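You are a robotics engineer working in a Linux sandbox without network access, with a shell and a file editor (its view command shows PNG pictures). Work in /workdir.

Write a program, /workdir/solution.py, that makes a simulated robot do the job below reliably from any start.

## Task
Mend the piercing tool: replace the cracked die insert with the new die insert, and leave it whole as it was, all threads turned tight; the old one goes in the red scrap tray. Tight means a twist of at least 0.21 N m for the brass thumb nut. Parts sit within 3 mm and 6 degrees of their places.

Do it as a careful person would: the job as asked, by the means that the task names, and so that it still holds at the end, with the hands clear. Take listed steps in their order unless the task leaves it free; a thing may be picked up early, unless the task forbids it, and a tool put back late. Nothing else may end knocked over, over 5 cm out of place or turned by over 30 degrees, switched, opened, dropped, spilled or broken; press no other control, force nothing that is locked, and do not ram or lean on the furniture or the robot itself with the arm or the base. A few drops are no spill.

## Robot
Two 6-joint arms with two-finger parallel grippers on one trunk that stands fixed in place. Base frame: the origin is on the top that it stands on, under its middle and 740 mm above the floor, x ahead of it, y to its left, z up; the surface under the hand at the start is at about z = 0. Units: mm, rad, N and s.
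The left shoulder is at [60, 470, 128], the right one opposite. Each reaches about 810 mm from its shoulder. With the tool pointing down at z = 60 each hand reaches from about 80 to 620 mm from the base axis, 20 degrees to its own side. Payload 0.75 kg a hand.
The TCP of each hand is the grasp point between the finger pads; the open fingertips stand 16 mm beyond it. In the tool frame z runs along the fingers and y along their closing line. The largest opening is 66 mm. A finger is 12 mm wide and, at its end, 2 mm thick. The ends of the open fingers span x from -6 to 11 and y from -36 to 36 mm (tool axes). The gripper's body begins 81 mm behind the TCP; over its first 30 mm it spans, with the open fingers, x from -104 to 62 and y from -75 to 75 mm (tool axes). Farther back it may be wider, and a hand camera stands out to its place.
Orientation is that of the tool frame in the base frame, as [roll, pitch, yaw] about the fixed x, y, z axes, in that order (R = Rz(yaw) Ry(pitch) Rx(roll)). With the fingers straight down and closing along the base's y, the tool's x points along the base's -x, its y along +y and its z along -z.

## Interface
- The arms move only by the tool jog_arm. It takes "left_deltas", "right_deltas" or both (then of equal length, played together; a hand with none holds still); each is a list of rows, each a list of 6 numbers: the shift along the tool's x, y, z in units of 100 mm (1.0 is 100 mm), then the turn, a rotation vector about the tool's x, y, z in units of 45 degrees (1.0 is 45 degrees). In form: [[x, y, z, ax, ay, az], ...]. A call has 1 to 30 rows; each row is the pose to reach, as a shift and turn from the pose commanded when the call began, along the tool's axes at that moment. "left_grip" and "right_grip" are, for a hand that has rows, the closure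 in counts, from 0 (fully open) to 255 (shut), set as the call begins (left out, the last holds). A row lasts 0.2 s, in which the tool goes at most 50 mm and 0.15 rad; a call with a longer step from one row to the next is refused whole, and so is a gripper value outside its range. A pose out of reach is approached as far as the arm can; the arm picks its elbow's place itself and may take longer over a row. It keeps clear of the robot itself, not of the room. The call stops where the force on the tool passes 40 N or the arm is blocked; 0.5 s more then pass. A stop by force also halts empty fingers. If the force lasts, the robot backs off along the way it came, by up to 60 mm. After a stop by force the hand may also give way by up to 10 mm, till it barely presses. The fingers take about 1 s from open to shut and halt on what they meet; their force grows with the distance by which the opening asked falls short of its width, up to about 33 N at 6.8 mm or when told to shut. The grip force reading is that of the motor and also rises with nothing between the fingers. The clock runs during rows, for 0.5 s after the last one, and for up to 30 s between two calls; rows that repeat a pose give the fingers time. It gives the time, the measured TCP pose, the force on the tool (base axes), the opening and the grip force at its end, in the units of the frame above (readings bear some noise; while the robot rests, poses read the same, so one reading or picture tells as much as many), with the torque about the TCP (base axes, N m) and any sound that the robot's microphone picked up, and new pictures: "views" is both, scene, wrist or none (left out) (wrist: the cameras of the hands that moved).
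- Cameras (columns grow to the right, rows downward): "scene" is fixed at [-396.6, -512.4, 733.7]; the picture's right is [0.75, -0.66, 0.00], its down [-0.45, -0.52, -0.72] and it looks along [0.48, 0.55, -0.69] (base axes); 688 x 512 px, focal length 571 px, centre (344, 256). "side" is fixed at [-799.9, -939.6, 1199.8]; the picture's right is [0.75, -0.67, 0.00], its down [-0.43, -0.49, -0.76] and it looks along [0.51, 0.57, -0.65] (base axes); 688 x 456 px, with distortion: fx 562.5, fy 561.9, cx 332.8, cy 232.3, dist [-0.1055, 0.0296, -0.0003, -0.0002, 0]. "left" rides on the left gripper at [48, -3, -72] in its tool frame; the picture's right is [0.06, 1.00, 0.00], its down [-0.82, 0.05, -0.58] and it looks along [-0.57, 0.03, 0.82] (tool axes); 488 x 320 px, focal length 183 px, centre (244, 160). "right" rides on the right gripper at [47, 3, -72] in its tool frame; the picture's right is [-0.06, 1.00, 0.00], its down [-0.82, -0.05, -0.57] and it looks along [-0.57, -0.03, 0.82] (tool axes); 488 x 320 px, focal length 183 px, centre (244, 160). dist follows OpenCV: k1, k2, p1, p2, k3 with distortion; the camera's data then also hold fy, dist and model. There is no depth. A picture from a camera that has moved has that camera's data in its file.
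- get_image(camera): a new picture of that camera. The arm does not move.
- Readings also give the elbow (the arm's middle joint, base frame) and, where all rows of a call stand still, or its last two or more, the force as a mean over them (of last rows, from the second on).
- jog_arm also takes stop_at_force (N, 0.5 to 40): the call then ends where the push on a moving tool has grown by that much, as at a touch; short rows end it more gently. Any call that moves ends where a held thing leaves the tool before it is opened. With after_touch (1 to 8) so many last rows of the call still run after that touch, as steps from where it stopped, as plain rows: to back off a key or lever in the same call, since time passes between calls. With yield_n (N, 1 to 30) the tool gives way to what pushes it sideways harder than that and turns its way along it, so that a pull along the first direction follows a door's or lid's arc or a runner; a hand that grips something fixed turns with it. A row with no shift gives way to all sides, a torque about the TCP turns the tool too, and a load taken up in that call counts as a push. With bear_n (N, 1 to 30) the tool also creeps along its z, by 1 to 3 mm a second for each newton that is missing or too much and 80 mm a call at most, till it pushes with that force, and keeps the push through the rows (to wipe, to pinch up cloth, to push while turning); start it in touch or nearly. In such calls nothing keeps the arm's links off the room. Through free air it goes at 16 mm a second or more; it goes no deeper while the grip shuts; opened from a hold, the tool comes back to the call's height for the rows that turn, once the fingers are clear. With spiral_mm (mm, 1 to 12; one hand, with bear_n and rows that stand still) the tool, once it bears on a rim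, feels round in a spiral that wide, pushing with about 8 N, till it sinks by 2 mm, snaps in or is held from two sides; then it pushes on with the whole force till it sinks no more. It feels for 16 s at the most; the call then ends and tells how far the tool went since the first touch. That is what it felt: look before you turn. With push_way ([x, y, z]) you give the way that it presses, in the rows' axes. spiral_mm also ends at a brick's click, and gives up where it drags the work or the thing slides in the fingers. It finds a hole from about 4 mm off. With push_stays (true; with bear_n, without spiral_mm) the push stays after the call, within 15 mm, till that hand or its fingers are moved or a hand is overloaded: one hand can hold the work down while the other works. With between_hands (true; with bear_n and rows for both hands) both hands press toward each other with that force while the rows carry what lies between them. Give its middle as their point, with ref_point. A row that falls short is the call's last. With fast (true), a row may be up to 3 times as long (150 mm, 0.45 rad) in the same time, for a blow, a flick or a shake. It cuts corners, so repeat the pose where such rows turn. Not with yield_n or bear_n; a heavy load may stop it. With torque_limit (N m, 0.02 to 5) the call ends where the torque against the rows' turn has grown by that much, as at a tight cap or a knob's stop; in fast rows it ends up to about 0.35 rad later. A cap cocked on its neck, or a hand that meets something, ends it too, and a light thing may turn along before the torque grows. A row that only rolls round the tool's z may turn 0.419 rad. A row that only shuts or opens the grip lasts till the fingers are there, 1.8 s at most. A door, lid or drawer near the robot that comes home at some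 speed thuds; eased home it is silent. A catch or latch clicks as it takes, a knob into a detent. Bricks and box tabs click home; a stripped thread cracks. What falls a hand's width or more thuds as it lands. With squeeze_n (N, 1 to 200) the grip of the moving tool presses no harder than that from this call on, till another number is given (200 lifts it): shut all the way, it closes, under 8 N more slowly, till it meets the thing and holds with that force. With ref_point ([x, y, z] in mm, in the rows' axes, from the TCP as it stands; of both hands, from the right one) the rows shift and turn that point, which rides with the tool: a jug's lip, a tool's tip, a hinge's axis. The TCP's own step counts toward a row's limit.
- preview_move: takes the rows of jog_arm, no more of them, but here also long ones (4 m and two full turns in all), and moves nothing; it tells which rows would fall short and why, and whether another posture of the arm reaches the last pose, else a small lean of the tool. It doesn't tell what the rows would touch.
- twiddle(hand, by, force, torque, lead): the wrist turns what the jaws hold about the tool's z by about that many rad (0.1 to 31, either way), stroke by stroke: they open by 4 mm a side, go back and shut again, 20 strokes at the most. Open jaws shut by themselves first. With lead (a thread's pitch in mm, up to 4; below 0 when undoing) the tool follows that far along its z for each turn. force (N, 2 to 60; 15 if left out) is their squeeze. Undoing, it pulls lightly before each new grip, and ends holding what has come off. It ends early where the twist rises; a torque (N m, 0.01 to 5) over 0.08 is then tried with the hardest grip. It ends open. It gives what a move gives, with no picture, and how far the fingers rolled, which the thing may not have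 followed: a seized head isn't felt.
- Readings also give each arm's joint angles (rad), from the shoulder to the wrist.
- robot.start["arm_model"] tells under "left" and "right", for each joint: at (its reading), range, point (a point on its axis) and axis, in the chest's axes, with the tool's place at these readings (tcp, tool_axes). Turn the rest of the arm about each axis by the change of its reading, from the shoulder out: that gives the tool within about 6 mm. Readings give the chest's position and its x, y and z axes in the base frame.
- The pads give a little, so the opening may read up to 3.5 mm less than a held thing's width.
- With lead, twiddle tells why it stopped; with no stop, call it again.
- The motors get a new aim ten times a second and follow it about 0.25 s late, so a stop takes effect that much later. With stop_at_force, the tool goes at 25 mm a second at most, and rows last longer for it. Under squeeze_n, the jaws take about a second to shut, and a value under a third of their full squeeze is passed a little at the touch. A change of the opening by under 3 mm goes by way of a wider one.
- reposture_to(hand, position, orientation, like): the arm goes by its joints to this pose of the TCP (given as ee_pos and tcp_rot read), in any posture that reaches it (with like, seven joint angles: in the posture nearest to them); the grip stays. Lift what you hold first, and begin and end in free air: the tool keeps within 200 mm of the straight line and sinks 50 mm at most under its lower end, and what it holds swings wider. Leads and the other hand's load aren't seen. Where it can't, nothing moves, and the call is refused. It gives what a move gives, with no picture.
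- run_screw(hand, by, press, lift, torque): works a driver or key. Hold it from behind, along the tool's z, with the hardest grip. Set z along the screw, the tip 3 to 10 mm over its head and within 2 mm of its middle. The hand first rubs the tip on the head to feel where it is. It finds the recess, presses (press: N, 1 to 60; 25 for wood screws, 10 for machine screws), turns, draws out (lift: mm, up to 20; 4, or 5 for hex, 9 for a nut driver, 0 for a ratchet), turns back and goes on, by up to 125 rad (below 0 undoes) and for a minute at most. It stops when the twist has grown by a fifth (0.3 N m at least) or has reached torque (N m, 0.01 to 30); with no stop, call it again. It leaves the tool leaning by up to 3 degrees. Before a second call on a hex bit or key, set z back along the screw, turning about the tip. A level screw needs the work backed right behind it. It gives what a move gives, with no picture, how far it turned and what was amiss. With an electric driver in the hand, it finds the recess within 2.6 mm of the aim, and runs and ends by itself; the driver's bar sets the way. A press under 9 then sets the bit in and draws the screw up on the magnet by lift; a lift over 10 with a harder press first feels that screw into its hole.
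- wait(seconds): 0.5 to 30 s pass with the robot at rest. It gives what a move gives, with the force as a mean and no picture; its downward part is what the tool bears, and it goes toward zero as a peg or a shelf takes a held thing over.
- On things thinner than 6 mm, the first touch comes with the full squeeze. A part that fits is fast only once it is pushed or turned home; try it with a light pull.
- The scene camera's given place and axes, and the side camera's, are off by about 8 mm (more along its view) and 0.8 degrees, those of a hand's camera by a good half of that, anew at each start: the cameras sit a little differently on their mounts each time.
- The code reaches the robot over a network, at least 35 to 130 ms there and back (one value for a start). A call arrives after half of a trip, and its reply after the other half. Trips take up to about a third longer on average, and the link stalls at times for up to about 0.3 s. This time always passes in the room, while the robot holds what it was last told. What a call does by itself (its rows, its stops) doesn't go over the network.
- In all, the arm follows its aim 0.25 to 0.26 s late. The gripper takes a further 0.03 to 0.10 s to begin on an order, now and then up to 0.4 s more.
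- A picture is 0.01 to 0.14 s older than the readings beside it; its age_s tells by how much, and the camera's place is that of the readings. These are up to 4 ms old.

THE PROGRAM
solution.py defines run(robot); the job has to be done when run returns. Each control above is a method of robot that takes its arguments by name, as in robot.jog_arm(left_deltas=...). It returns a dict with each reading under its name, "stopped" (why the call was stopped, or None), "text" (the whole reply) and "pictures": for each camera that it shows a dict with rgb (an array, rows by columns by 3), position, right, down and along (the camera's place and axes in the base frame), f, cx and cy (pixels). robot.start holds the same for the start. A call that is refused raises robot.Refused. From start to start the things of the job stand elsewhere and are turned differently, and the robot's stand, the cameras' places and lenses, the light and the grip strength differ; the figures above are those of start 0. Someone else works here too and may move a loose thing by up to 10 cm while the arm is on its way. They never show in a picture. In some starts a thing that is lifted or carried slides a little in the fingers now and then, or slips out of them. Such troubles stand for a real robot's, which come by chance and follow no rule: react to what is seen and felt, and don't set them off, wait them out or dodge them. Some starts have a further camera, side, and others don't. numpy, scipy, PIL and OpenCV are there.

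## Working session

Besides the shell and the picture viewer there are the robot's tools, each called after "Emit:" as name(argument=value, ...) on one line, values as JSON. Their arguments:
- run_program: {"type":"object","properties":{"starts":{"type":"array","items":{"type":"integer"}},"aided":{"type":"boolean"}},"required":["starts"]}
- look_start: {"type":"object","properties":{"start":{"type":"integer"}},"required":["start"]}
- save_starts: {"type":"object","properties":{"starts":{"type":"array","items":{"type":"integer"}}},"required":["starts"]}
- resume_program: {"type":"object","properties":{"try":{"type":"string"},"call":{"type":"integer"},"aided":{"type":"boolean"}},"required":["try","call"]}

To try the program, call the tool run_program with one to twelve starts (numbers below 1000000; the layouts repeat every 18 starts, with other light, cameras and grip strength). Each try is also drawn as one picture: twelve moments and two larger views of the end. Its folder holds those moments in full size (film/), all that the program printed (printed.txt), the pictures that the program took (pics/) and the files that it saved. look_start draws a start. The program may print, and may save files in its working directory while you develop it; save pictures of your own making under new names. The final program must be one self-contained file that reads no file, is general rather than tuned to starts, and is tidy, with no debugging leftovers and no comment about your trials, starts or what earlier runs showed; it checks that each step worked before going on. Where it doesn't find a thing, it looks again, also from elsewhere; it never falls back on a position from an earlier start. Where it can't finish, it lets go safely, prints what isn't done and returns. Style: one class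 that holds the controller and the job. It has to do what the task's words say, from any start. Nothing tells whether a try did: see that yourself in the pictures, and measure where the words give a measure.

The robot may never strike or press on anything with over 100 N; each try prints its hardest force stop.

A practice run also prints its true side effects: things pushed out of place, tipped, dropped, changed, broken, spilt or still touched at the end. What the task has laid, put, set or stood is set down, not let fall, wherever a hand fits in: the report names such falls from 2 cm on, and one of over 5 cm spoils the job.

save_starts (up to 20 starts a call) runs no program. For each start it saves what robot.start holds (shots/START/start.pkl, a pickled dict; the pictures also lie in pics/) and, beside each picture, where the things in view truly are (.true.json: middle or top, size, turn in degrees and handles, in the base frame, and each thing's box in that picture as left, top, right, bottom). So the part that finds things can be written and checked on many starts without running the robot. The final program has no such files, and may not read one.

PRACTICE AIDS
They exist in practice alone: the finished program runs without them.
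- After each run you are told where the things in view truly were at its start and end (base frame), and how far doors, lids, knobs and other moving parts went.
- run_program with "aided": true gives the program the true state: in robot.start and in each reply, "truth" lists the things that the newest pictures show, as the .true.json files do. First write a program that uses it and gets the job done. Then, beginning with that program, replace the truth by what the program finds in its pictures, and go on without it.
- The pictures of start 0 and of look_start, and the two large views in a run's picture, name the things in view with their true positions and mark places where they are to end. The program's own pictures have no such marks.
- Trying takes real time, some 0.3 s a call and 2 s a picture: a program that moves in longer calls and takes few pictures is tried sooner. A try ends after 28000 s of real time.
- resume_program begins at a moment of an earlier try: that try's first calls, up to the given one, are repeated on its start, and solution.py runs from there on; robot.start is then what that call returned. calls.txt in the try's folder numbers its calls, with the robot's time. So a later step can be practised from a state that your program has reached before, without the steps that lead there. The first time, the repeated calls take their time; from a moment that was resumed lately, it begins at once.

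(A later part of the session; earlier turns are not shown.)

```bash
cd /workdir && cat src/a_geom.py src/b_fit.py src/c_fingers.py
```

```text
from types import SimpleNamespace as Record

import cv2
import numpy as np
from scipy.spatial import cKDTree
from scipy.spatial.transform import Rotation

DEG = np.pi / 180
UP = np.array([0.0, 0.0, 1.0])


# ---------------------------------------------------------------- poses (4 x 4, mm)

def pose(shift=(0, 0, 0), turn=(0, 0, 0)):
    T = np.eye(4)
    T[:3, :3] = cv2.Rodrigues(np.asarray(turn, float))[0]
    T[:3, 3] = shift
    return T


def flat(x, y, z=0.0, yaw=0.0):
    return pose((x, y, z), (0, 0, yaw))


def inv(T):
    out = np.eye(4)
    out[:3, :3] = T[:3, :3].T
    out[:3, 3] = -T[:3, :3].T @ T[:3, 3]
    return out


def six(T):
    """Shift and rotation vector of a pose."""
    return np.r_[T[:3, 3], Rotation.from_matrix(T[:3, :3]).as_rotvec()]


def apply(T, points):
    return np.asarray(points, float) @ T[:3, :3].T + T[:3, 3]


def shifted(T, shift):
    return pose(shift) @ T


def yaw_of(T):
    return np.arctan2(T[1, 0], T[0, 0])


def wrap(angle, period=2 * np.pi):
    return (angle + period / 2) % period - period / 2


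def norm(v):
    return np.linalg.norm(v, axis=-1)


def unit(v):
    return v / np.maximum(norm(v), 1e-9)[..., None]


# ---------------------------------------------------------------- shapes

SPACING = 1.5
ROUND = np.c_[np.cos(np.arange(16) * np.pi / 8), np.sin(np.arange(16) * np.pi / 8), np.zeros(16)]


def line(a, b, face1=(0, 0, 0), face2=(0, 0, 0), spacing=SPACING):
    """Edge samples, one a row: point, tangent and the normals of the two faces that meet there."""
    a, b = np.asarray(a, float), np.asarray(b, float)
    n = max(1, int(norm(b - a) / spacing))
    points = a + np.outer((np.arange(n) + 0.5) / n, b - a)
    return np.c_[points, np.tile(np.r_[unit(b - a), face1, face2], (n, 1))]


def ring(x, y, r, z, side=1, hole=False):
    n = int(max(16, 2 * np.pi * r / SPACING))
    angle = (np.arange(n) + 0.5) * 2 * np.pi / n
    out = np.c_[np.cos(angle), np.sin(angle), np.zeros(n)]
    cap = np.tile(side * UP, (n, 1))
    return np.c_[r * out + (x, y, z), np.cross(UP, out), cap, -cap if hole else out]


def prism(corners, z0, z1):
    corners = np.c_[np.asarray(corners, float), np.zeros(len(corners))]
    ahead = np.roll(corners, -1, 0)
    normals = unit(np.cross(ahead - corners, UP))
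    edges = []
    for a, b, n, before in zip(corners, ahead, normals, np.roll(normals, 1, 0)):
        edges += [line(a + z1 * UP, b + z1 * UP, UP, n), line(a + z0 * UP, b + z0 * UP, -UP, n),
                  line(a + z0 * UP, a + z1 * UP, before, n)]
    planes = np.r_[np.c_[normals, (normals * corners).sum(1)], [[0, 0, 1, z1], [0, 0, -1, -z0]]]
    return Record(edges=np.vstack(edges), solids=[planes], barrels=[])


def box(length, width, z0, z1, x=0.0):
    signs = np.array([[-1, -1], [1, -1], [1, 1], [-1, 1]])
    return prism(signs * (length / 2, width / 2) + (x, 0), z0, z1)


def cylinder(r, z0, z1, x=0.0):
    planes = np.r_[np.c_[ROUND, 0.98 * r + x * ROUND[:, 0]], [[0, 0, 1, z1], [0, 0, -1, -z0]]]
    return Record(edges=np.r_[ring(x, 0, r, z1), ring(x, 0, r, z0, -1)], solids=[planes],
                  barrels=[(x, r, z0, z1)])


def hole(r, z, x=0.0):
    return Record(edges=ring(x, 0, r, z, hole=True), solids=[], barrels=[])


def join(*shapes):
    return Record(edges=np.vstack([s.edges for s in shapes]),
                  solids=[p for s in shapes for p in s.solids],
                  barrels=[b for s in shapes for b in s.barrels])


def moved(shape, x, z):
    shift = np.array([x, 0, z])
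    return Record(edges=shape.edges + np.r_[shift, np.zeros(9)],
                  solids=[np.c_[p[:, :3], p[:, 3] + p[:, :3] @ shift] for p in shape.solids],
                  barrels=[(bx + x, r, z0 + z, z1 + z) for bx, r, z0, z1 in shape.barrels])


def hidden(solids, eye, points, margin):
    """Which points the convex solids, grown by the margin, hide from the eye."""
    out = np.zeros(len(points), bool)
    rays = points - eye
    for planes in solids:
        rate = rays @ planes[:, :3].T
        rate[np.abs(rate) < 1e-9] = 1e-9
        t = (planes[:, 3] + margin - planes[:, :3] @ eye) / rate
        enter = np.maximum(np.where(rate < 0, t, 0).max(1), 0)
        out |= enter < np.minimum(np.where(rate > 0, t, 1).min(1), 1)
    return out


# ---------------------------------------------------------------- fitting shapes to pictures

def make_view(picture):
    rgb = np.ascontiguousarray(picture["rgb"], np.uint8)
    f, centre = picture["f"], np.array([picture["cx"], picture["cy"]]) - 0.5
    if picture.get("dist") is not None:
        ideal = np.array([[f, 0, centre[0]], [0, f, centre[1]], [0, 0, 1]])
        lens = ideal.copy()
        lens[1, 1] = picture.get("fy", f)
        maps = cv2.initUndistortRectifyMap(lens, np.array(picture["dist"], float), None, ideal,
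                                           rgb.shape[1::-1], cv2.CV_32FC1)
        rgb = cv2.remap(rgb, *maps, cv2.INTER_CUBIC, borderMode=cv2.BORDER_REPLICATE)
    T = pose(picture["position"])
    axes = np.c_[picture["right"], picture["down"], picture["along"]]
    T[:3, :3] = Rotation.from_matrix(axes).as_matrix()
    image = cv2.GaussianBlur(rgb.astype(np.float32), (0, 0), 0.6)
    return Record(image=image, f=f, centre=centre, T=T, size=np.array(rgb.shape[1::-1]),
                  masked=np.zeros(rgb.shape[:2], bool))


def project(view, points):
    return view.f * points[..., :2] / np.maximum(points[..., 2:], 1.0) + view.centre


def sample(image, uv):
    uv = uv.astype(np.float32)
    return cv2.remap(image, uv[..., 0], uv[..., 1], cv2.INTER_LINEAR, borderMode=cv2.BORDER_REPLICATE)


def in_sight(view, uv, border=3):
    inside = ((uv >= border) & (uv <= view.size - 1 - border)).all(-1)
    col, row = np.moveaxis(np.clip(np.round(uv), 0, view.size - 1).astype(int), -1, 0)
    return inside & ~view.masked[row, col]


def outline(view, shape, T, blockers=()):
    """The edge samples of a shape at T (camera frame) that the picture should show."""
    eye = inv(T)[:3, 3]
    edges = [shape.edges]
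    for x, r, z0, z1 in shape.barrels:
        away = eye[:2] - (x, 0)
        if norm(away) > 1.05 * r:
            for sign in (-1, 1):
                angle = np.arctan2(away[1], away[0]) + sign * np.arccos(r / norm(away))
                foot = np.array([x + r * np.cos(angle), r * np.sin(angle), 0])
                edges.append(line(foot + z0 * UP, foot + z1 * UP))
    edges = np.vstack(edges)
    points = apply(T, edges[:, :3])
    edges = edges[(points[:, 2] > 8) & in_sight(view, project(view, points))]
    keep = ~hidden(shape.solids, eye, edges[:, :3], -0.05)
    for other, at in blockers:
        keep &= ~hidden(other.solids, inv(at)[:3, 3], apply(inv(at) @ T, edges[:, :3]), 1.0)
    edges = edges[keep]
    uv = project(view, apply(T, edges[:, :3]))
    along = project(view, apply(T, edges[:, :3] + edges[:, 3:6])) - uv
    normal = unit(along[:, ::-1] * (1, -1))
    weight = np.minimum(norm(along) * SPACING / 2, 1.0)
    sight = eye - edges[:, :3]
    crease = ((edges[:, 6:9] * sight).sum(1) > 0) & ((edges[:, 9:] * sight).sum(1) > 0)
    if len(uv):
        i, j = cKDTree(uv).query_pairs(2.8, output_type="ndarray").T
        twin = (np.abs((normal[i] * normal[j]).sum(1)) > 0.9) & (
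            norm(np.cross(edges[j, :3] - edges[i, :3], edges[i, 3:6])) > 1.2)
        for a, b in ((i[twin], j[twin]), (j[twin], i[twin])):
            weight[np.unique(a[crease[a] | ~crease[b]])] *= 0.1
    return Record(points=edges[:, :3], uv=uv, normal=normal, weight=weight, crease=crease)


def find_edges(view, seen, reach):
    """Offset (pixels, along the normal) and strength of the likeliest edge near each sample."""
    steps = np.arange(-reach - 1, reach + 1.01, 0.5)
    spots = seen.uv[:, None] + steps[:, None] * seen.normal[:, None]
    along = (seen.normal[:, ::-1] * (1, -1))[:, None]
    profile = sum(sample(view.image, spots + k * along) for k in (-0.8, 0, 0.8)) / 3
    slope = norm(profile[:, 2:] - profile[:, :-2])
    left, mid, right, steps = slope[:, :-2], slope[:, 1:-1], slope[:, 2:], steps[2:-2]
    merit = ((mid >= left) & (mid > right)) * np.sqrt(mid) * np.exp(-0.7 * (steps / reach) ** 2)
    pick = (np.arange(len(mid)), merit.argmax(1))
    bend = np.minimum(left[pick] - 2 * mid[pick] + right[pick], -1e-6)
    offset = steps[pick[1]] + 0.25 * np.clip((left[pick] - right[pick]) / bend, -1, 1)
    return offset, mid[pick] * (merit[pick] > 0)


def fit(view, shape, T, pivot, spread, blockers=(), begin=None, reaches=(5, 3, 2, 1.5)):
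    """Refine the pose T of a shape in the camera frame on the picture's edges.

    The change is a shift and turn in the frame `pivot`, with standard deviations `spread`."""
    local = inv(pivot) @ T
    change = np.zeros(6) if begin is None else six(inv(pivot) @ begin @ inv(local))
    prior = np.diag(1 / np.asarray(spread, float) ** 2)
    result = Record(T=T, score=0.0, support=0.0, change=change, info=prior)
    for reach in reaches:
        seen = outline(view, shape, pivot @ pose(change[:3], change[3:]) @ local, blockers)
        if len(seen.uv) < 12:
            return result
        offset, strength = find_edges(view, seen, reach)
        found = seen.uv + offset[:, None] * seen.normal
        trust = seen.weight * np.clip((strength - 2.5) / 12, 0, 1)
        points = apply(local, seen.points)
        for width in (1.3 * reach, reach, 0.7 * reach):
            turned = apply(pose(turn=change[3:]), points)
            at = apply(pivot, turned + change[:3])
            miss = ((found - project(view, at)) * seen.normal).sum(1)
            pull = np.c_[seen.normal, -(seen.normal * at[:, :2]).sum(1) / at[:, 2]]
            pull = (view.f * pull / at[:, 2:]) @ pivot[:3, :3]
            J = np.c_[pull, np.cross(turned, pull)]
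            w = trust * np.clip(1 - (miss / width) ** 2, 0, 1) ** 2 / (0.4 * reach) ** 2
            info = J.T @ (w[:, None] * J)
            change = change + np.linalg.solve(info + prior, J.T @ (w * miss) - prior @ change)
    good = np.clip((strength - 3) / 4, 0, 1) * np.clip(2.5 - np.abs(miss) / 0.4, 0, 1)
    share = seen.weight * np.where(seen.crease, 0.4, 1.0)
    return Record(T=pivot @ pose(change[:3], change[3:]) @ local, score=share @ good / share.sum(),
                  support=seen.weight @ good, change=change, info=info)


def slide_search(view, shape, T, reach, rolls=(0,), blockers=(), count=3):
    """Poses near T, by turns of the camera alone, whose outline lies best on the picture's edges."""
    seen = outline(view, shape, T, blockers)
    if len(seen.uv) < 12:
        return []
    every = slice(None, None, 1 + len(seen.uv) // 250)
    weight = (seen.weight * np.where(seen.crease, 0.4, 1.0))[every]
    soft = cv2.GaussianBlur(view.image, (0, 0), 0.8)
    gx, gy = (cv2.Sobel(soft, cv2.CV_32F, *d, scale=0.125) for d in ((1, 0), (0, 1)))
    maps = []
    for angle in np.arange(8) * np.pi / 8:
        across = norm(np.float32(np.cos(angle)) * gx + np.float32(np.sin(angle)) * gy)
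        maps.append(across / (across + 10))
    maps = [np.maximum(maps[k] - maps[k - 4], 0) * ~view.masked for k in range(8)]
    maps = [np.pad(cv2.GaussianBlur(m, (0, 0), 1.2), reach) for m in maps]
    rays = apply(T, seen.points[every])
    middle = unit(weight @ unit(rays))
    slant = np.arctan2(seen.normal[every, 1], seen.normal[every, 0])
    span = 2 * reach + 1
    peaks = []
    for roll in rolls:
        spin = pose(turn=roll * middle)
        uv = np.clip(np.round(project(view, apply(spin, rays))), 0, view.size - 1).astype(int)
        total = np.zeros((span, span), np.float32)
        for (col, row), k, w in zip(uv, np.round((slant + roll) * 8 / np.pi).astype(int) % 8, weight):
            total += np.float32(w) * maps[k][row:row + span, col:col + span]
        for row, col in np.argwhere(total == cv2.dilate(total, np.ones((7, 7), np.uint8)))[:400]:
            peaks.append((total[row, col], np.array([col, row]) - reach, spin))
    chosen, poses = [], []
    for _, shift, spin in sorted(peaks, key=lambda peak: -peak[0]):
        if len(poses) < count and all(norm(shift - other) > 4 for other in chosen):
            aim = unit(np.r_[project(view, middle * 100) + shift - view.centre, view.f])
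            chosen.append(shift)
            poses.append(pose(turn=np.cross(middle, aim)) @ spin @ T)
    return poses


# ---------------------------------------------------------------- the fingers as the hand camera sees them

FINGER_EDGES = np.array([
    [[10.88, 0.07, 16.19], [2.16, -0.04, 16.04]],
    [[-1.00, -0.09, 16.88], [-25.66, 6.72, -51.11]],
    [[8.45, 2.08, 15.69], [18.36, 23.30, -33.14]],
    [[12.33, 6.51, -45.03], [19.94, 7.41, -53.15]],
    [[19.59, 7.87, -55.11], [6.37, 7.74, -55.18]],
    [[-16.62, 24.56, -48.03], [-12.30, 23.08, -37.08]]])
FINGER_HULLS = [
    np.array([[10.5, 0.5, 16], [0, 0.5, 16], [9, 2, 16], [-36, 10.5, -82], [21, 29, -46], [0, 45, -70]]),
    np.array([[23, 6, -40], [26.5, 8, -46], [24, 24, -41], [20, 40, -50], [-10, 20, -80], [0, 45, -70]])]


def on_finger(points, side, opening):
    return points * (1, side, 1) + (0, side * opening / 2, 0)


def finger_shape(opening):
    edges = [line(*on_finger(edge, side, opening), spacing=1.0) for edge in FINGER_EDGES for side in (-1, 1)]
    return Record(edges=np.vstack(edges), solids=[], barrels=[])


def mask_fingers(view, mount, opening):
    mask = np.zeros(view.masked.shape, np.uint8)
    for hull in FINGER_HULLS:
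        for side in (-1, 1):
            uv = project(view, apply(inv(mount), on_finger(hull, side, opening)))
            cv2.fillConvexPoly(mask, cv2.convexHull(np.round(uv).astype(np.int32)), 1)
    view.masked = cv2.dilate(mask, np.ones((7, 7), np.uint8)) > 0
```

```bash
cd /workdir && cat src/d_arm.py src/e_parts.py src/f_search.py
```

```text
# ---------------------------------------------------------------- arm kinematics

JOINTS = [0, 1, 3, 4, 5, 6]
ROW_UNITS = np.r_[[100.0] * 3, [np.pi / 4] * 3]


def make_chain(start, hand):
    model = start["arm_model"][hand]
    chest = np.round(start["chest position"])
    tcp = pose(model["tcp"] + chest)
    tcp[:3, :3] = Rotation.from_matrix(np.transpose(model["tool_axes"])).as_matrix()
    return Record(at=np.array(model["at"])[JOINTS], limits=np.array(model["range"])[JOINTS], tcp=tcp,
                  points=np.array(model["point"])[JOINTS] + chest, axes=unit(np.array(model["axis"])[JOINTS]))


def forward(chain, q):
    """Tool pose, Jacobian and the joints' places at the joint angles q."""
    T, points, axes = np.eye(4), np.zeros((6, 3)), np.zeros((6, 3))
    for j, (point, axis, angle) in enumerate(zip(chain.points, chain.axes, q - chain.at)):
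        points[j], axes[j] = apply(T, point), T[:3, :3] @ axis
        step = pose(turn=axis * angle)
        step[:3, 3] = point - step[:3, :3] @ point
        T = T @ step
    T = T @ chain.tcp
    return T, np.c_[np.cross(axes, T[:3, 3] - points), axes].T, points


def difference(goal, T):
    """Shift and turn, in base axes, that lead from T to the goal."""
    return np.r_[goal[:3, 3] - T[:3, 3], Rotation.from_matrix(goal[:3, :3] @ T[:3, :3].T).as_rotvec()]


def nudged(T, change):
    """The pose T after a shift and a turn about its origin, both in base axes."""
    out = pose(turn=change[3:]) @ T
    out[:3, 3] = T[:3, 3] + change[:3]
    return out


def solve_joints(chain, goal, q):
    """Joint angles near q that reach the goal, or None."""
    for _ in range(25):
        T, J, _ = forward(chain, q)
        step = np.linalg.lstsq(J, difference(goal, T), rcond=None)[0]
        q = q + step * min(1, 0.6 / max(np.abs(step).max(), 1e-9))
        if np.abs(step).max() < 2e-3:
            return q
    return None


# ---------------------------------------------------------------- the things (origin under the middle)

STUDS = (-55.0, 55.0)
DOWELS = (-18.0, 18.0)
HEXAGON = 12.65 * np.c_[np.cos(np.arange(0.5, 6) * np.pi / 3), np.sin(np.arange(0.5, 6) * np.pi / 3)]
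STUD = join(cylinder(11.05, 25, 47), cylinder(4.05, 47, 70.6), cylinder(3, 70.6, 73.2))
BASE = join(box(160, 89.5, 0, 23.5), hole(5.4, 25), *[moved(STUD, x, 0) for x in STUDS],
            *[box(22.4, 24.4, 0, 6, x) for x in (-91.2, 91.2)], *[hole(4.35, 9.4, x) for x in (-92.5, 92.5)])
INSERT = join(box(56, 36, 0, 18), hole(4.9, 18), *[hole(3, 18, x) for x in DOWELS])
PLATE = join(box(140, 36, 0, 12), hole(5.1, 12), *[hole(4.35, 12, x) for x in STUDS])
NUT = join(cylinder(9, 0, 5.7), cylinder(14.6, 5.7, 15.1), hole(4.2, 16))
PUNCH = join(cylinder(4.5, 0, 15), cylinder(10.3, 15, 31.4), prism(HEXAGON, 31.4, 47.4))
HOLDER = join(box(50, 50, 0, 19.6), hole(6, 19.6))
TRAY = prism([(x * 64 + 11 * np.cos(a), y * 44 + 11 * np.sin(a))
              for k, (x, y) in enumerate([(1, 1), (-1, 1), (-1, -1), (1, -1)])
              for a in (k + np.array([0, 0.5, 1])) * np.pi / 2], 1, 29.5)

# Lower and upper bounds of warmth, greenness and brightness.
BLUE = ((-3, -0.4, -2.2), (-0.3, 0.4, 0.1))
RED = ((0.5, -2, -2), (4, -0.2, 0.1))
BRASS = ((0.3, 0.02, -2), (4, 1.5, 0.5))
BROWN = ((0.08, -0.4, -2.2), (1.2, 0.1, -0.2))
DARK = ((-0.3, -0.2, -3), (0.2, 0.15, -0.45))
STEEL = ((-0.25, -0.12, -0.75), (0.12, 0.12, 0.6))
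PAPER = ((-0.15, -0.15, -0.8), (0.25, 0.15, 0.5))


# ---------------------------------------------------------------- finding things on the table

def shades(view):
    """Warmth, greenness and brightness of each pixel, as logarithms and against the table's white."""
    logs = np.log(view.image + 6)
    light = logs.mean(2)
    logs -= np.median(logs[~view.masked & (light >= np.median(light[~view.masked]))], 0)
    return logs @ np.float32([[1, -0.5, 1 / 3], [0, 1, 1 / 3], [-1, -0.5, 1 / 3]])


def from_above(view, image, grid, z):
    points = apply(inv(view.T), np.dstack([*grid, np.full(grid[0].shape, z)]))
    uv = project(view, points)
    return sample(image, uv), in_sight(view, uv) & (points[..., 2] > 8)


def edge_field(image, valid):
    """Edge strength and doubled direction as a complex number, so that clutter cancels out."""
    slope = cv2.Sobel(image, cv2.CV_32F, 1, 0, scale=0.125) + 1j * cv2.Sobel(image, cv2.CV_32F, 0, 1, scale=0.125)
    field = (slope ** 2).sum(2) * cv2.erode(valid.astype(np.uint8), None)
    field = field / (np.abs(field) + 60)
    return cv2.GaussianBlur(field.real, (0, 0), 0.8), cv2.GaussianBlur(field.imag, (0, 0), 0.8)


def colour_share(view, thing, T):
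    """The share of the thing's picture, at T in the camera frame, that has its colour."""
    mask = np.zeros(view.masked.shape, np.uint8)
    uv = np.clip(project(view, apply(T, thing.shape.edges[::3, :3])), -2000, 2000)
    cv2.fillConvexPoly(mask, cv2.convexHull(np.round(uv).astype(np.int32)), 1)
    inside = (cv2.erode(mask, None) > 0) & ~view.masked
    return (cv2.inRange(shades(view), *thing.colour)[inside] > 0).sum() / (inside.sum() + 1)


def search(view, thing, centre, radius, blockers=(), count=6):
    """Places within the radius where the thing may lie on the table, the likeliest first."""
    shape = thing.shape
    size = norm(shape.edges[:, :2]).max()
    cell = max(size / 30, radius / 250, 0.7 * norm(view.T[:3, 3] - (*centre, 0)) / view.f)
    pad = int(size / cell) + 2
    steps = np.arange(-int(radius / cell) - pad, int(radius / cell) + pad + 1) * cell
    grid, span = np.meshgrid(centre[0] + steps, centre[1] + steps), len(steps) - 2 * pad
    blur = 0.4 * cell * view.f / norm(view.T[:3, 3] - (*centre, 0))
    image = cv2.GaussianBlur(view.image, (0, 0), blur)
    level = shape.edges[np.abs(shape.edges[:, 5]) < 0.1]
    level = level[::1 + len(level) // 200]
    fields = {z: edge_field(*from_above(view, image, grid, z)) for z in np.unique(level[:, 2].round())}
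    best, best_yaw = np.zeros((span, span), np.float32), np.zeros((span, span))
    for yaw in np.arange(0, thing.symmetry, 2.5 * cell / size):
        seen = level[~hidden(shape.solids, apply(inv(flat(*centre, 0, yaw)), view.T[:3, 3]), level[:, :3], -0.05)]
        spots = (apply(flat(0, 0, 0, yaw), seen[:, :3])[:, :2] / cell).round().astype(int) + pad
        total = np.zeros_like(best)
        for (col, row), z, slant in zip(spots, seen[:, 2].round(), 2 * (np.arctan2(seen[:, 4], seen[:, 3]) + yaw)):
            for field, weight in zip(fields[z], (np.cos(slant), np.sin(slant))):
                total -= np.float32(weight / len(seen)) * field[row:row + span, col:col + span]
        best_yaw[total > best] = yaw
        best = np.maximum(best, total)
    tint, valid = from_above(view, cv2.inRange(shades(view), *thing.colour), grid, np.median(level[:, 2]))
    tint = cv2.blur(np.float32(tint > 0) * valid, (pad, pad)) / (cv2.blur(np.float32(valid), (pad, pad)) + 0.01)
    best *= np.minimum(tint / 0.3, 1)[pad:-pad, pad:-pad]
    peaks = np.argwhere((best == cv2.dilate(best, np.ones((9, 9), np.uint8))) & (best > 0.03))
    places = []
    for row, col in sorted(peaks, key=lambda peak: -best[tuple(peak)])[:count]:
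        T = inv(view.T) @ flat(grid[0][0, col + pad], grid[1][row + pad, 0], 0, best_yaw[row, col])
        found = fit(view, shape, T, T, (8, 8, 0.012 * norm(T[:3, 3]), 0.012, 0.012, 0.2), blockers)
        found.rough, found.tint = best[row, col], colour_share(view, thing, found.T)
        found.merit = found.score * min(found.tint / 0.35, 1)
        found.T = view.T @ found.T
        places.append(found)
    return sorted(places, key=lambda place: -place.merit)
```

```bash
cd /workdir && cat src/g_control.py devx.py rec.py mk.sh
```

```text
# ---------------------------------------------------------------- controller and job

FINGERS_DOWN = pose(turn=(np.pi, 0, 0))
FINGERTIP = 16.0
DEAD_BAND = np.array([2.3, 16.0, 7.5, 3.0, 3.3, 3.0]) / 1000
SHOULDER = np.eye(6)[1]
SHOULDER_GIVE = 6e-6
ARM_WEIGHT = 9.0
POSE_SPREAD = np.r_[[0.025, 0.012, 0.012, 0.05, 0.025, 0.08], [0.4] * 3, [0.004] * 3, [3.0] * 3]
DRIFT_SPREAD = np.r_[[0.5] * 3, [0.003] * 3]
MOUNT_SPREAD = [3, 3, 6, 0.005, 0.005, 0.005]


def hand_at(x, y, z, yaw, lean=0.0):
    """Fingers down, the tool's x (the camera's side) toward the yaw; a lean tips the camera's view down."""
    return flat(x, y, z, yaw) @ FINGERS_DOWN @ pose(turn=(0, lean, 0))


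class Mender:
    def __init__(self, robot):
        self.robot = robot
        self.arms = [self.make_arm(name) for name in ("left", "right")]
        self.note(robot.start)
        for arm in self.arms:
            arm.nominal = arm.mount = inv(arm.read) @ make_view(robot.start["pictures"][arm.name]).T
        self.tool = None
        self.parts = []

    def make_arm(self, name):
        chain = make_chain(self.robot.start, name)
        spread = np.r_[POSE_SPREAD, DRIFT_SPREAD]
        return Record(name=name, chain=chain, shoulder=chain.points[1], read=chain.tcp, slack=np.zeros(6),
                      errors=np.zeros(len(spread)), doubt=np.diag(spread ** 2), mounts=[], load=None)

    # ------------------------------------------------------------ readings

    def note(self, reply):
        for arm in self.arms:
            read = pose(reply[arm.name + "_ee_pos"])
            read[:3, :3] = Rotation.from_euler("xyz", reply[arm.name + "_tcp_rot"]).as_matrix()
            travel = norm(difference(read, arm.read) * (1, 1, 1, 60, 60, 60))
            keep = np.r_[np.ones(len(POSE_SPREAD)), np.full(6, np.exp(-travel / 80))]
            arm.errors = arm.errors * keep
            arm.doubt = arm.doubt * np.outer(keep, keep) + np.diag(
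                (1 - keep ** 2) * np.r_[POSE_SPREAD, DRIFT_SPREAD] ** 2)
            angles = np.array(reply[arm.name + "_joint angles"])[JOINTS]
            exact = solve_joints(arm.chain, read, angles)
            arm.read, arm.q = read, angles if exact is None else exact
            arm.opening = reply[arm.name + "_opening"]
            arm.force = np.array(reply[arm.name + "_contact_force"])
        return reply

    def error_map(self, arm, q):
        """How joint offsets, the camera's mount, the stand and drift put the hand off its reading."""
        T, J, _ = forward(arm.chain, q)
        return np.c_[J, np.kron(np.eye(2), T[:3, :3]), np.eye(6)[:, :3], np.eye(6)]

    def tcp(self, arm):
        """Where the hand truly is."""
        return nudged(arm.read, self.error_map(arm, arm.q) @ arm.errors)

    # ------------------------------------------------------------ moving

    def wrist_turn(self, arm, T):
        home = arm.shoulder - T[:3, 3]
        return wrap(yaw_of(T) - np.arctan2(home[1], home[0]))

    def straight(self, arm, start, goal, step):
        """Poses along a line, turning the way that keeps the wrist within its range."""
        turn = wrap(yaw_of(goal) - yaw_of(start))
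        turn += 2 * np.pi * round((self.wrist_turn(arm, goal) - self.wrist_turn(arm, start) - turn) / (2 * np.pi))
        lean = six(inv(start) @ flat(0, 0, 0, -turn) @ goal)[3:]
        shift = goal[:3, 3] - start[:3, 3]
        n = int(np.ceil(max(norm(shift) / step, np.hypot(turn, norm(lean)) / 0.105, 1)))
        return [nudged(start @ pose(turn=lean * k / n), np.r_[shift, 0, 0, turn] * k / n) for k in range(1, n + 1)]

    def sag(self, arm, T):
        """The angle by which the shoulder gives under the arm and its load."""
        return norm(T[:2, 3] - arm.shoulder[:2]) * (ARM_WEIGHT + (arm.load.weight if arm.load else 0)) * SHOULDER_GIVE

    def take_load(self, arm, part):
        before = self.sag(arm, arm.read)
        arm.load = part
        arm.slack = arm.slack + SHOULDER * (self.sag(arm, arm.read) - before)

    def follow(self, arm, path, opening=None, ease=0.5, touching=False, **options):
        """Lead the true hand along the poses, feeding each joint's dead band forward."""
        reply = None
        for first in range(0, len(path), 26):
            commanded = forward(arm.chain, arm.q + arm.slack)[0]
            q, slack, turned_at, aims = arm.q, np.clip(arm.slack, -DEAD_BAND, DEAD_BAND), arm.q, []
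            sag = self.sag(arm, self.tcp(arm))
            for goal in path[first:first + 26]:
                ahead = solve_joints(arm.chain, nudged(goal, -self.error_map(arm, q) @ arm.errors), q)
                if ahead is None:
                    raise RuntimeError("a pose is out of the %s arm's reach" % arm.name)
                way = np.sign(ahead - q)
                turned_at = np.where(way * slack < 0, q, turned_at)
                slack = slack + np.clip(np.abs(ahead - q) / 0.001, 0, 1) * (way * DEAD_BAND - slack)
                q = ahead
                aims.append(q + slack - SHOULDER * self.sag(arm, goal) + SHOULDER * sag)
            eased = ease * slack * (first + 26 >= len(path))
            aims += [aims[-1], aims[-1], aims[-1] - eased]
            rows = [six(inv(commanded) @ forward(arm.chain, aim)[0]) for aim in aims]
            reply = self.jog(arm, rows, opening, **options)
            if reply["stopped"]:
                break
            if not touching:
                dragged = np.clip((arm.q - turned_at) * np.sign(slack) / 0.004, 0, 1)
                behind = np.clip(arm.slack + eased, -1.2 * DEAD_BAND, 1.2 * DEAD_BAND)
                arm.slack = dragged * slack + (1 - dragged) * behind - eased
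        return reply

    def jog(self, arm, rows, opening=None, **options):
        """Play rows (mm, rad) and keep track of how far the command lies ahead of the joints."""
        commanded = forward(arm.chain, arm.q + arm.slack)[0] @ pose(rows[-1][:3], rows[-1][3:])
        options[arm.name + "_deltas"] = (np.array(rows) / ROW_UNITS).tolist()
        if opening is not None:
            options[arm.name + "_grip"] = int(np.clip(round(255 * (1 - opening / 66)), 0, 255))
        reply = self.note(self.robot.jog_arm(**options))
        aim = solve_joints(arm.chain, commanded, arm.q)
        reset = reply["stopped"] or aim is None or "bear_n" in options or "out of reach" in reply["text"]
        arm.slack = np.zeros(6) if reset else aim - arm.q
        return reply

    def roll(self, arm, angle, sink=0.0, opening=None, step=0.41, **options):
        n = int(np.ceil(abs(angle) / step))
        rows = np.outer(np.arange(opening is None, n + 1) / max(n, 1), (0, 0, sink, 0, 0, angle))
        return self.jog(arm, rows, opening, **options)

    def move(self, arm, *goals, step=28.0, **options):
        path = [self.tcp(arm)]
        for goal in goals:
            path += self.straight(arm, path[-1], goal, step)
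        return self.follow(arm, path[1:], **options)

    def settle(self, arm, goal, within=0.4, tries=3):
        for _ in range(tries):
            miss = difference(goal, self.tcp(arm))
            if norm(miss * (1, 1, 0.4, 25, 25, 25)) < within:
                return
            self.move(arm, goal)

    def grip(self, arm, opening, **options):
        return self.jog(arm, np.zeros((2, 6)), opening, **options)

    # ------------------------------------------------------------ seeing with the hands

    def calibrate(self, arm, view):
        """Find from the open fingers how the camera sits on the hand."""
        found = fit(view, finger_shape(arm.opening), inv(arm.nominal), np.eye(4), MOUNT_SPREAD,
                    reaches=(24, 16, 10, 6, 4, 2, 1.5))
        if found.score > 0.75:
            arm.mounts.append(six(inv(found.T @ arm.nominal)))
            change = np.median(arm.mounts, 0)
            arm.mount = arm.nominal @ pose(change[:3], change[3:])

    def assembly(self):
        return join(BASE, *[moved(part.shape, *part.seat) for part in self.parts
                            if part.seated and part.shape is not PUNCH])

    def look(self, arm):
        """Take a picture with a hand's camera; where it shows the tool, it tells the hand's true pose."""
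        view = make_view(self.robot.get_image(camera=arm.name)["pictures"][arm.name])
        if len(arm.mounts) < 5 and arm.opening > 60:
            self.calibrate(arm, view)
        mask_fingers(view, arm.mount, arm.opening)
        hand = self.tcp(arm)
        view.T, view.located = hand @ arm.mount, False
        H = self.error_map(arm, arm.q)
        spread = 2.5 * np.sqrt(np.diag(H @ arm.doubt @ H.T)) + 2 * DRIFT_SPREAD
        shape, T, pivot = self.assembly(), inv(view.T) @ self.tool, inv(view.T) @ pose(hand[:3, 3])
        blockers = self.blockers(view, [part for part in self.parts if not part.seated or part.shape is PUNCH])
        found = fit(view, shape, T, pivot, spread, blockers)
        if found.score < 0.7:
            for begin in slide_search(view, shape, T, 40, (-0.07, 0, 0.07), blockers):
                other = fit(view, shape, T, pivot, spread, blockers, begin, (8, 6, 4, 3, 2, 1.5))
                found = max(found, other, key=lambda one: one.score)
        view.found = found
        if found.score > 0.6 and found.support > 60:
            view.T, view.located = self.tool @ inv(found.T), True
            noise = np.linalg.inv(0.3 * found.info + np.diag(0.01 / spread ** 2)) + np.diag(DRIFT_SPREAD ** 2) / 10
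            gain = arm.doubt @ H.T @ np.linalg.inv(H @ arm.doubt @ H.T + noise)
            view.miss = difference(view.T @ inv(arm.mount), hand)
            arm.errors = arm.errors + gain @ view.miss
            arm.doubt = arm.doubt - gain @ H @ arm.doubt
        return view

    def place_of(self, part):
        for arm in self.arms:
            if arm.load is part:
                return self.tcp(arm) @ part.in_hand
        return part.T

    def blockers(self, view, parts):
        return [(part.shape, inv(view.T) @ self.place_of(part)) for part in parts if part.T is not None]

np.set_printoptions(precision=1, suppress=True, linewidth=220)
K6=np.array([1,1,1,57.3,57.3,57.3])
_log=open('dev.txt','w')
def say(*a): print(*a,file=_log,flush=True)
class X(Mender):
    def __init__(s,robot):
        s.truth=robot.start.get('truth',[]); super().__init__(robot)
    def note(s,r):
        super().note(r)
        if r.get('truth'): s.truth=r['truth']
        ex=[l for l in r['text'].split('\n') if not l.startswith(('left_','right_','chest','t:','truth','left joints','right joints','stops so'))]
        if ex: say('   #',s.robot.count,ex)
        return r
    def state(s,arm,tag):
        T=inv(s.tool)@s.tcp(arm); say(s.robot.count,tag,arm.name[0],T[:3,3],'z-axis',T[:2,2]*57.3,'yaw %.1f'%(yaw_of(T)/DEG),'F',arm.force,'open',arm.opening,'slack',arm.slack*1000)
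    def move(s,arm,*g,**k):
        r=super().move(arm,*g,**k); say('  ',s.robot.count,'move',(inv(s.tool)@g[-1])[:3,3],'miss',difference(s.tcp(arm),g[-1])*K6,'F',arm.force); return r
    def look(s,arm):
        v=super().look(arm); say('  ',s.robot.count,'look %.2f %d'%(v.found.score,v.found.support),v.miss*K6 if v.located else None)
        _pk.dump((s.robot.count,arm.name,v.T,v.located,arm.mount,arm.opening,s.tool,s.tcp(arm)),s.vf); s.vf.flush(); return v
    vf=open('views.pkl','wb')
    def tell(s,*names):
        for t in s.robot.last.get('truth',[]):
            if 'centre' in t and any(n in t['name'] for n in names): say('     truth',t['name'],apply(inv(s.tool),t['centre']),t['yaw'],t['tilt'])
    def setup(s):
        t=[t for t in s.truth if t['name']=='stripper plate'][0]; s.tool=flat(*t['centre'][:2],0,t['yaw']*DEG)
        P=lambda sh,x,z:Record(shape=sh,seat=(x,z),seated=True,T=s.tool@flat(x,0,z))
        s.punch,s.plate,s.old=P(PUNCH,0,44),P(PLATE,0,47),P(INSERT,0,25); s.nuts=[P(NUT,x,59) for x in STUDS]
        s.parts=[s.punch,s.plate,s.old]+s.nuts
    def at(s,x,y,z,yaw,lean=0): return s.tool@hand_at(x,y,z,yaw*DEG,lean*DEG)
    def save(s,name): _pk.dump({k:v for k,v in s.__dict__.items() if k!='robot'},open(f'/workdir/ck_{name}.pkl','wb')); say('CHECKPOINT',name,s.robot.count)
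    def restore(s,name):
        s.__dict__.update(_pk.load(open(f'/workdir/ck_{name}.pkl','rb')))
        s.punch.shape,s.plate.shape,s.old.shape=PUNCH,PLATE,INSERT
        for n in s.nuts: n.shape=NUT
    def true_pose(s,name,near=None):
        c=[t for t in s.robot.last.get('truth',[]) if t['name']==name]
        if not c: return None
        t=min(c,key=lambda t:0 if near is None else norm(np.array(t['centre'])-near[:3,3])); return flat(*t['centre'][:2],t['centre'][2]-t['size'][2]/2,t['yaw']*DEG)
    def xpick(s,arm,part,z,yaw,opening,lift=True):
        g=part.T@hand_at(0,0,z,yaw*DEG); s.move(arm,shifted(g,(0,0,42)),opening=opening); s.look(arm)
        s.move(arm,shifted(g,(0,0,5)),step=10,ease=0); s.look(arm); s.move(arm,g,step=3); s.settle(arm,g,0.7,2)
        if lift:
            s.grip(arm,0); s.state(arm,'gripped'); s.hold(arm,part)
    def hold(s,arm,part):
        part.seated=False; arm.load=part; part.in_hand=inv(s.tcp(arm))@part.T
    def xput(s,arm,T,opening,high):
        part=arm.load; g=T@inv(part.in_hand); s.move(arm,shifted(g,(0,0,high)),shifted(g,(0,0,15)),ease=0); s.look(arm)
        s.move(arm,shifted(g,(0,0,-3)),step=3,touching=True,ease=0); s.state(arm,'down'); s.grip(arm,opening); arm.load=None; part.T=T
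        s.move(arm,shifted(g,(0,0,45)),step=10); s.look(arm)
    def rise(s,arm,z,step=6):
        T=s.tcp(arm); s.move(arm,shifted(T,(0,0,z-T[2,3])),step=step)
    def xinspect(s,arm):
        v=s.look(arm); p=arm.load; tight=p.shape is NUT
        f=fit(v,p.shape,inv(arm.mount)@p.in_hand,inv(arm.mount)@pose((0,0,10)),[3,.7,.1 if tight else 3,.004,.004 if tight else .05,.01],reaches=(8,5,3,2,1.5))
        say('     inhand %.2f %d'%(f.score,f.support),f.change*K6); p.in_hand=arm.mount@f.T
    def xinsert(s,arm,T,lead,off=(0,0,0),pins=(0,),bear=8):
        part=arm.load; T=T@flat(off[0],off[1],0,off[2]*DEG); hand=lambda h:shifted(T,(0,0,h))@inv(part.in_hand)
        where=lambda:difference(inv(s.tool)@s.place_of(part),inv(s.tool)@T@inv(flat(off[0],off[1],0,off[2]*DEG)))*K6
        P=np.c_[pins,np.zeros((len(pins),2))]; miss=lambda:norm((apply(s.place_of(part),P)-apply(T,P))[:,:2]).max()
        mv=lambda *a,**k:Mender.move(s,*a,**k)
        mv(arm,hand(lead+16),step=4); s.xinspect(arm); mv(arm,hand(lead+8),step=3,ease=0); s.xinspect(arm); ms=[miss()]
        for gap in (4,3,2.5,2,2):
            mv(arm,hand(lead+gap),step=2,ease=0); ms.append(miss())
            if ms[-1]<.55: break
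        say('  TRY',off,'misses',np.array(ms),'at',where())
        mv(arm,hand(lead-6),step=1.5,ease=0,touching=True); say('     entered',where(),'F',arm.force)
        if where()[2]>lead-3:
            r=s.jog(arm,np.zeros((3,6)),bear_n=bear,spiral_mm=4); say('     SPIRAL',where(),'F',arm.force,'t',r['t']); s.xinspect(arm)
        mv(arm,hand(max(-3,where()[2]-30)) if where()[2]<lead-3 else s.tcp(arm),step=2,ease=0,touching=True); say('     end',where(),'F',arm.force)
        return where()[2]<2
import pickle as _pk, atexit as _ae
class Rec:
    """development wrapper: logs every call and reply (pictures without pixels)"""
    def __init__(s,robot):
        s._r=robot; s.start=robot.start; s.Refused=robot.Refused; s._f=open('log.pkl','wb'); s.count=0; s._put('start',{},robot.start)
    def _put(s,name,kw,r):
        r=dict(r); r['pictures']={c:{k:v for k,v in p.items() if k!='rgb'} for c,p in r.get('pictures',{}).items()}
        _pk.dump((s.count,name,kw,r),s._f); s._f.flush()
    def __getattr__(s,name):
        def call(**kw):
            s.count+=1
            r=getattr(s._r,name)(**kw); s._put(name,kw,r); s.last=r; return r
        return call
cd /workdir; cat src/*.py rec.py devx.py $1 > solution.py; python3 -m py_compile solution.py
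```

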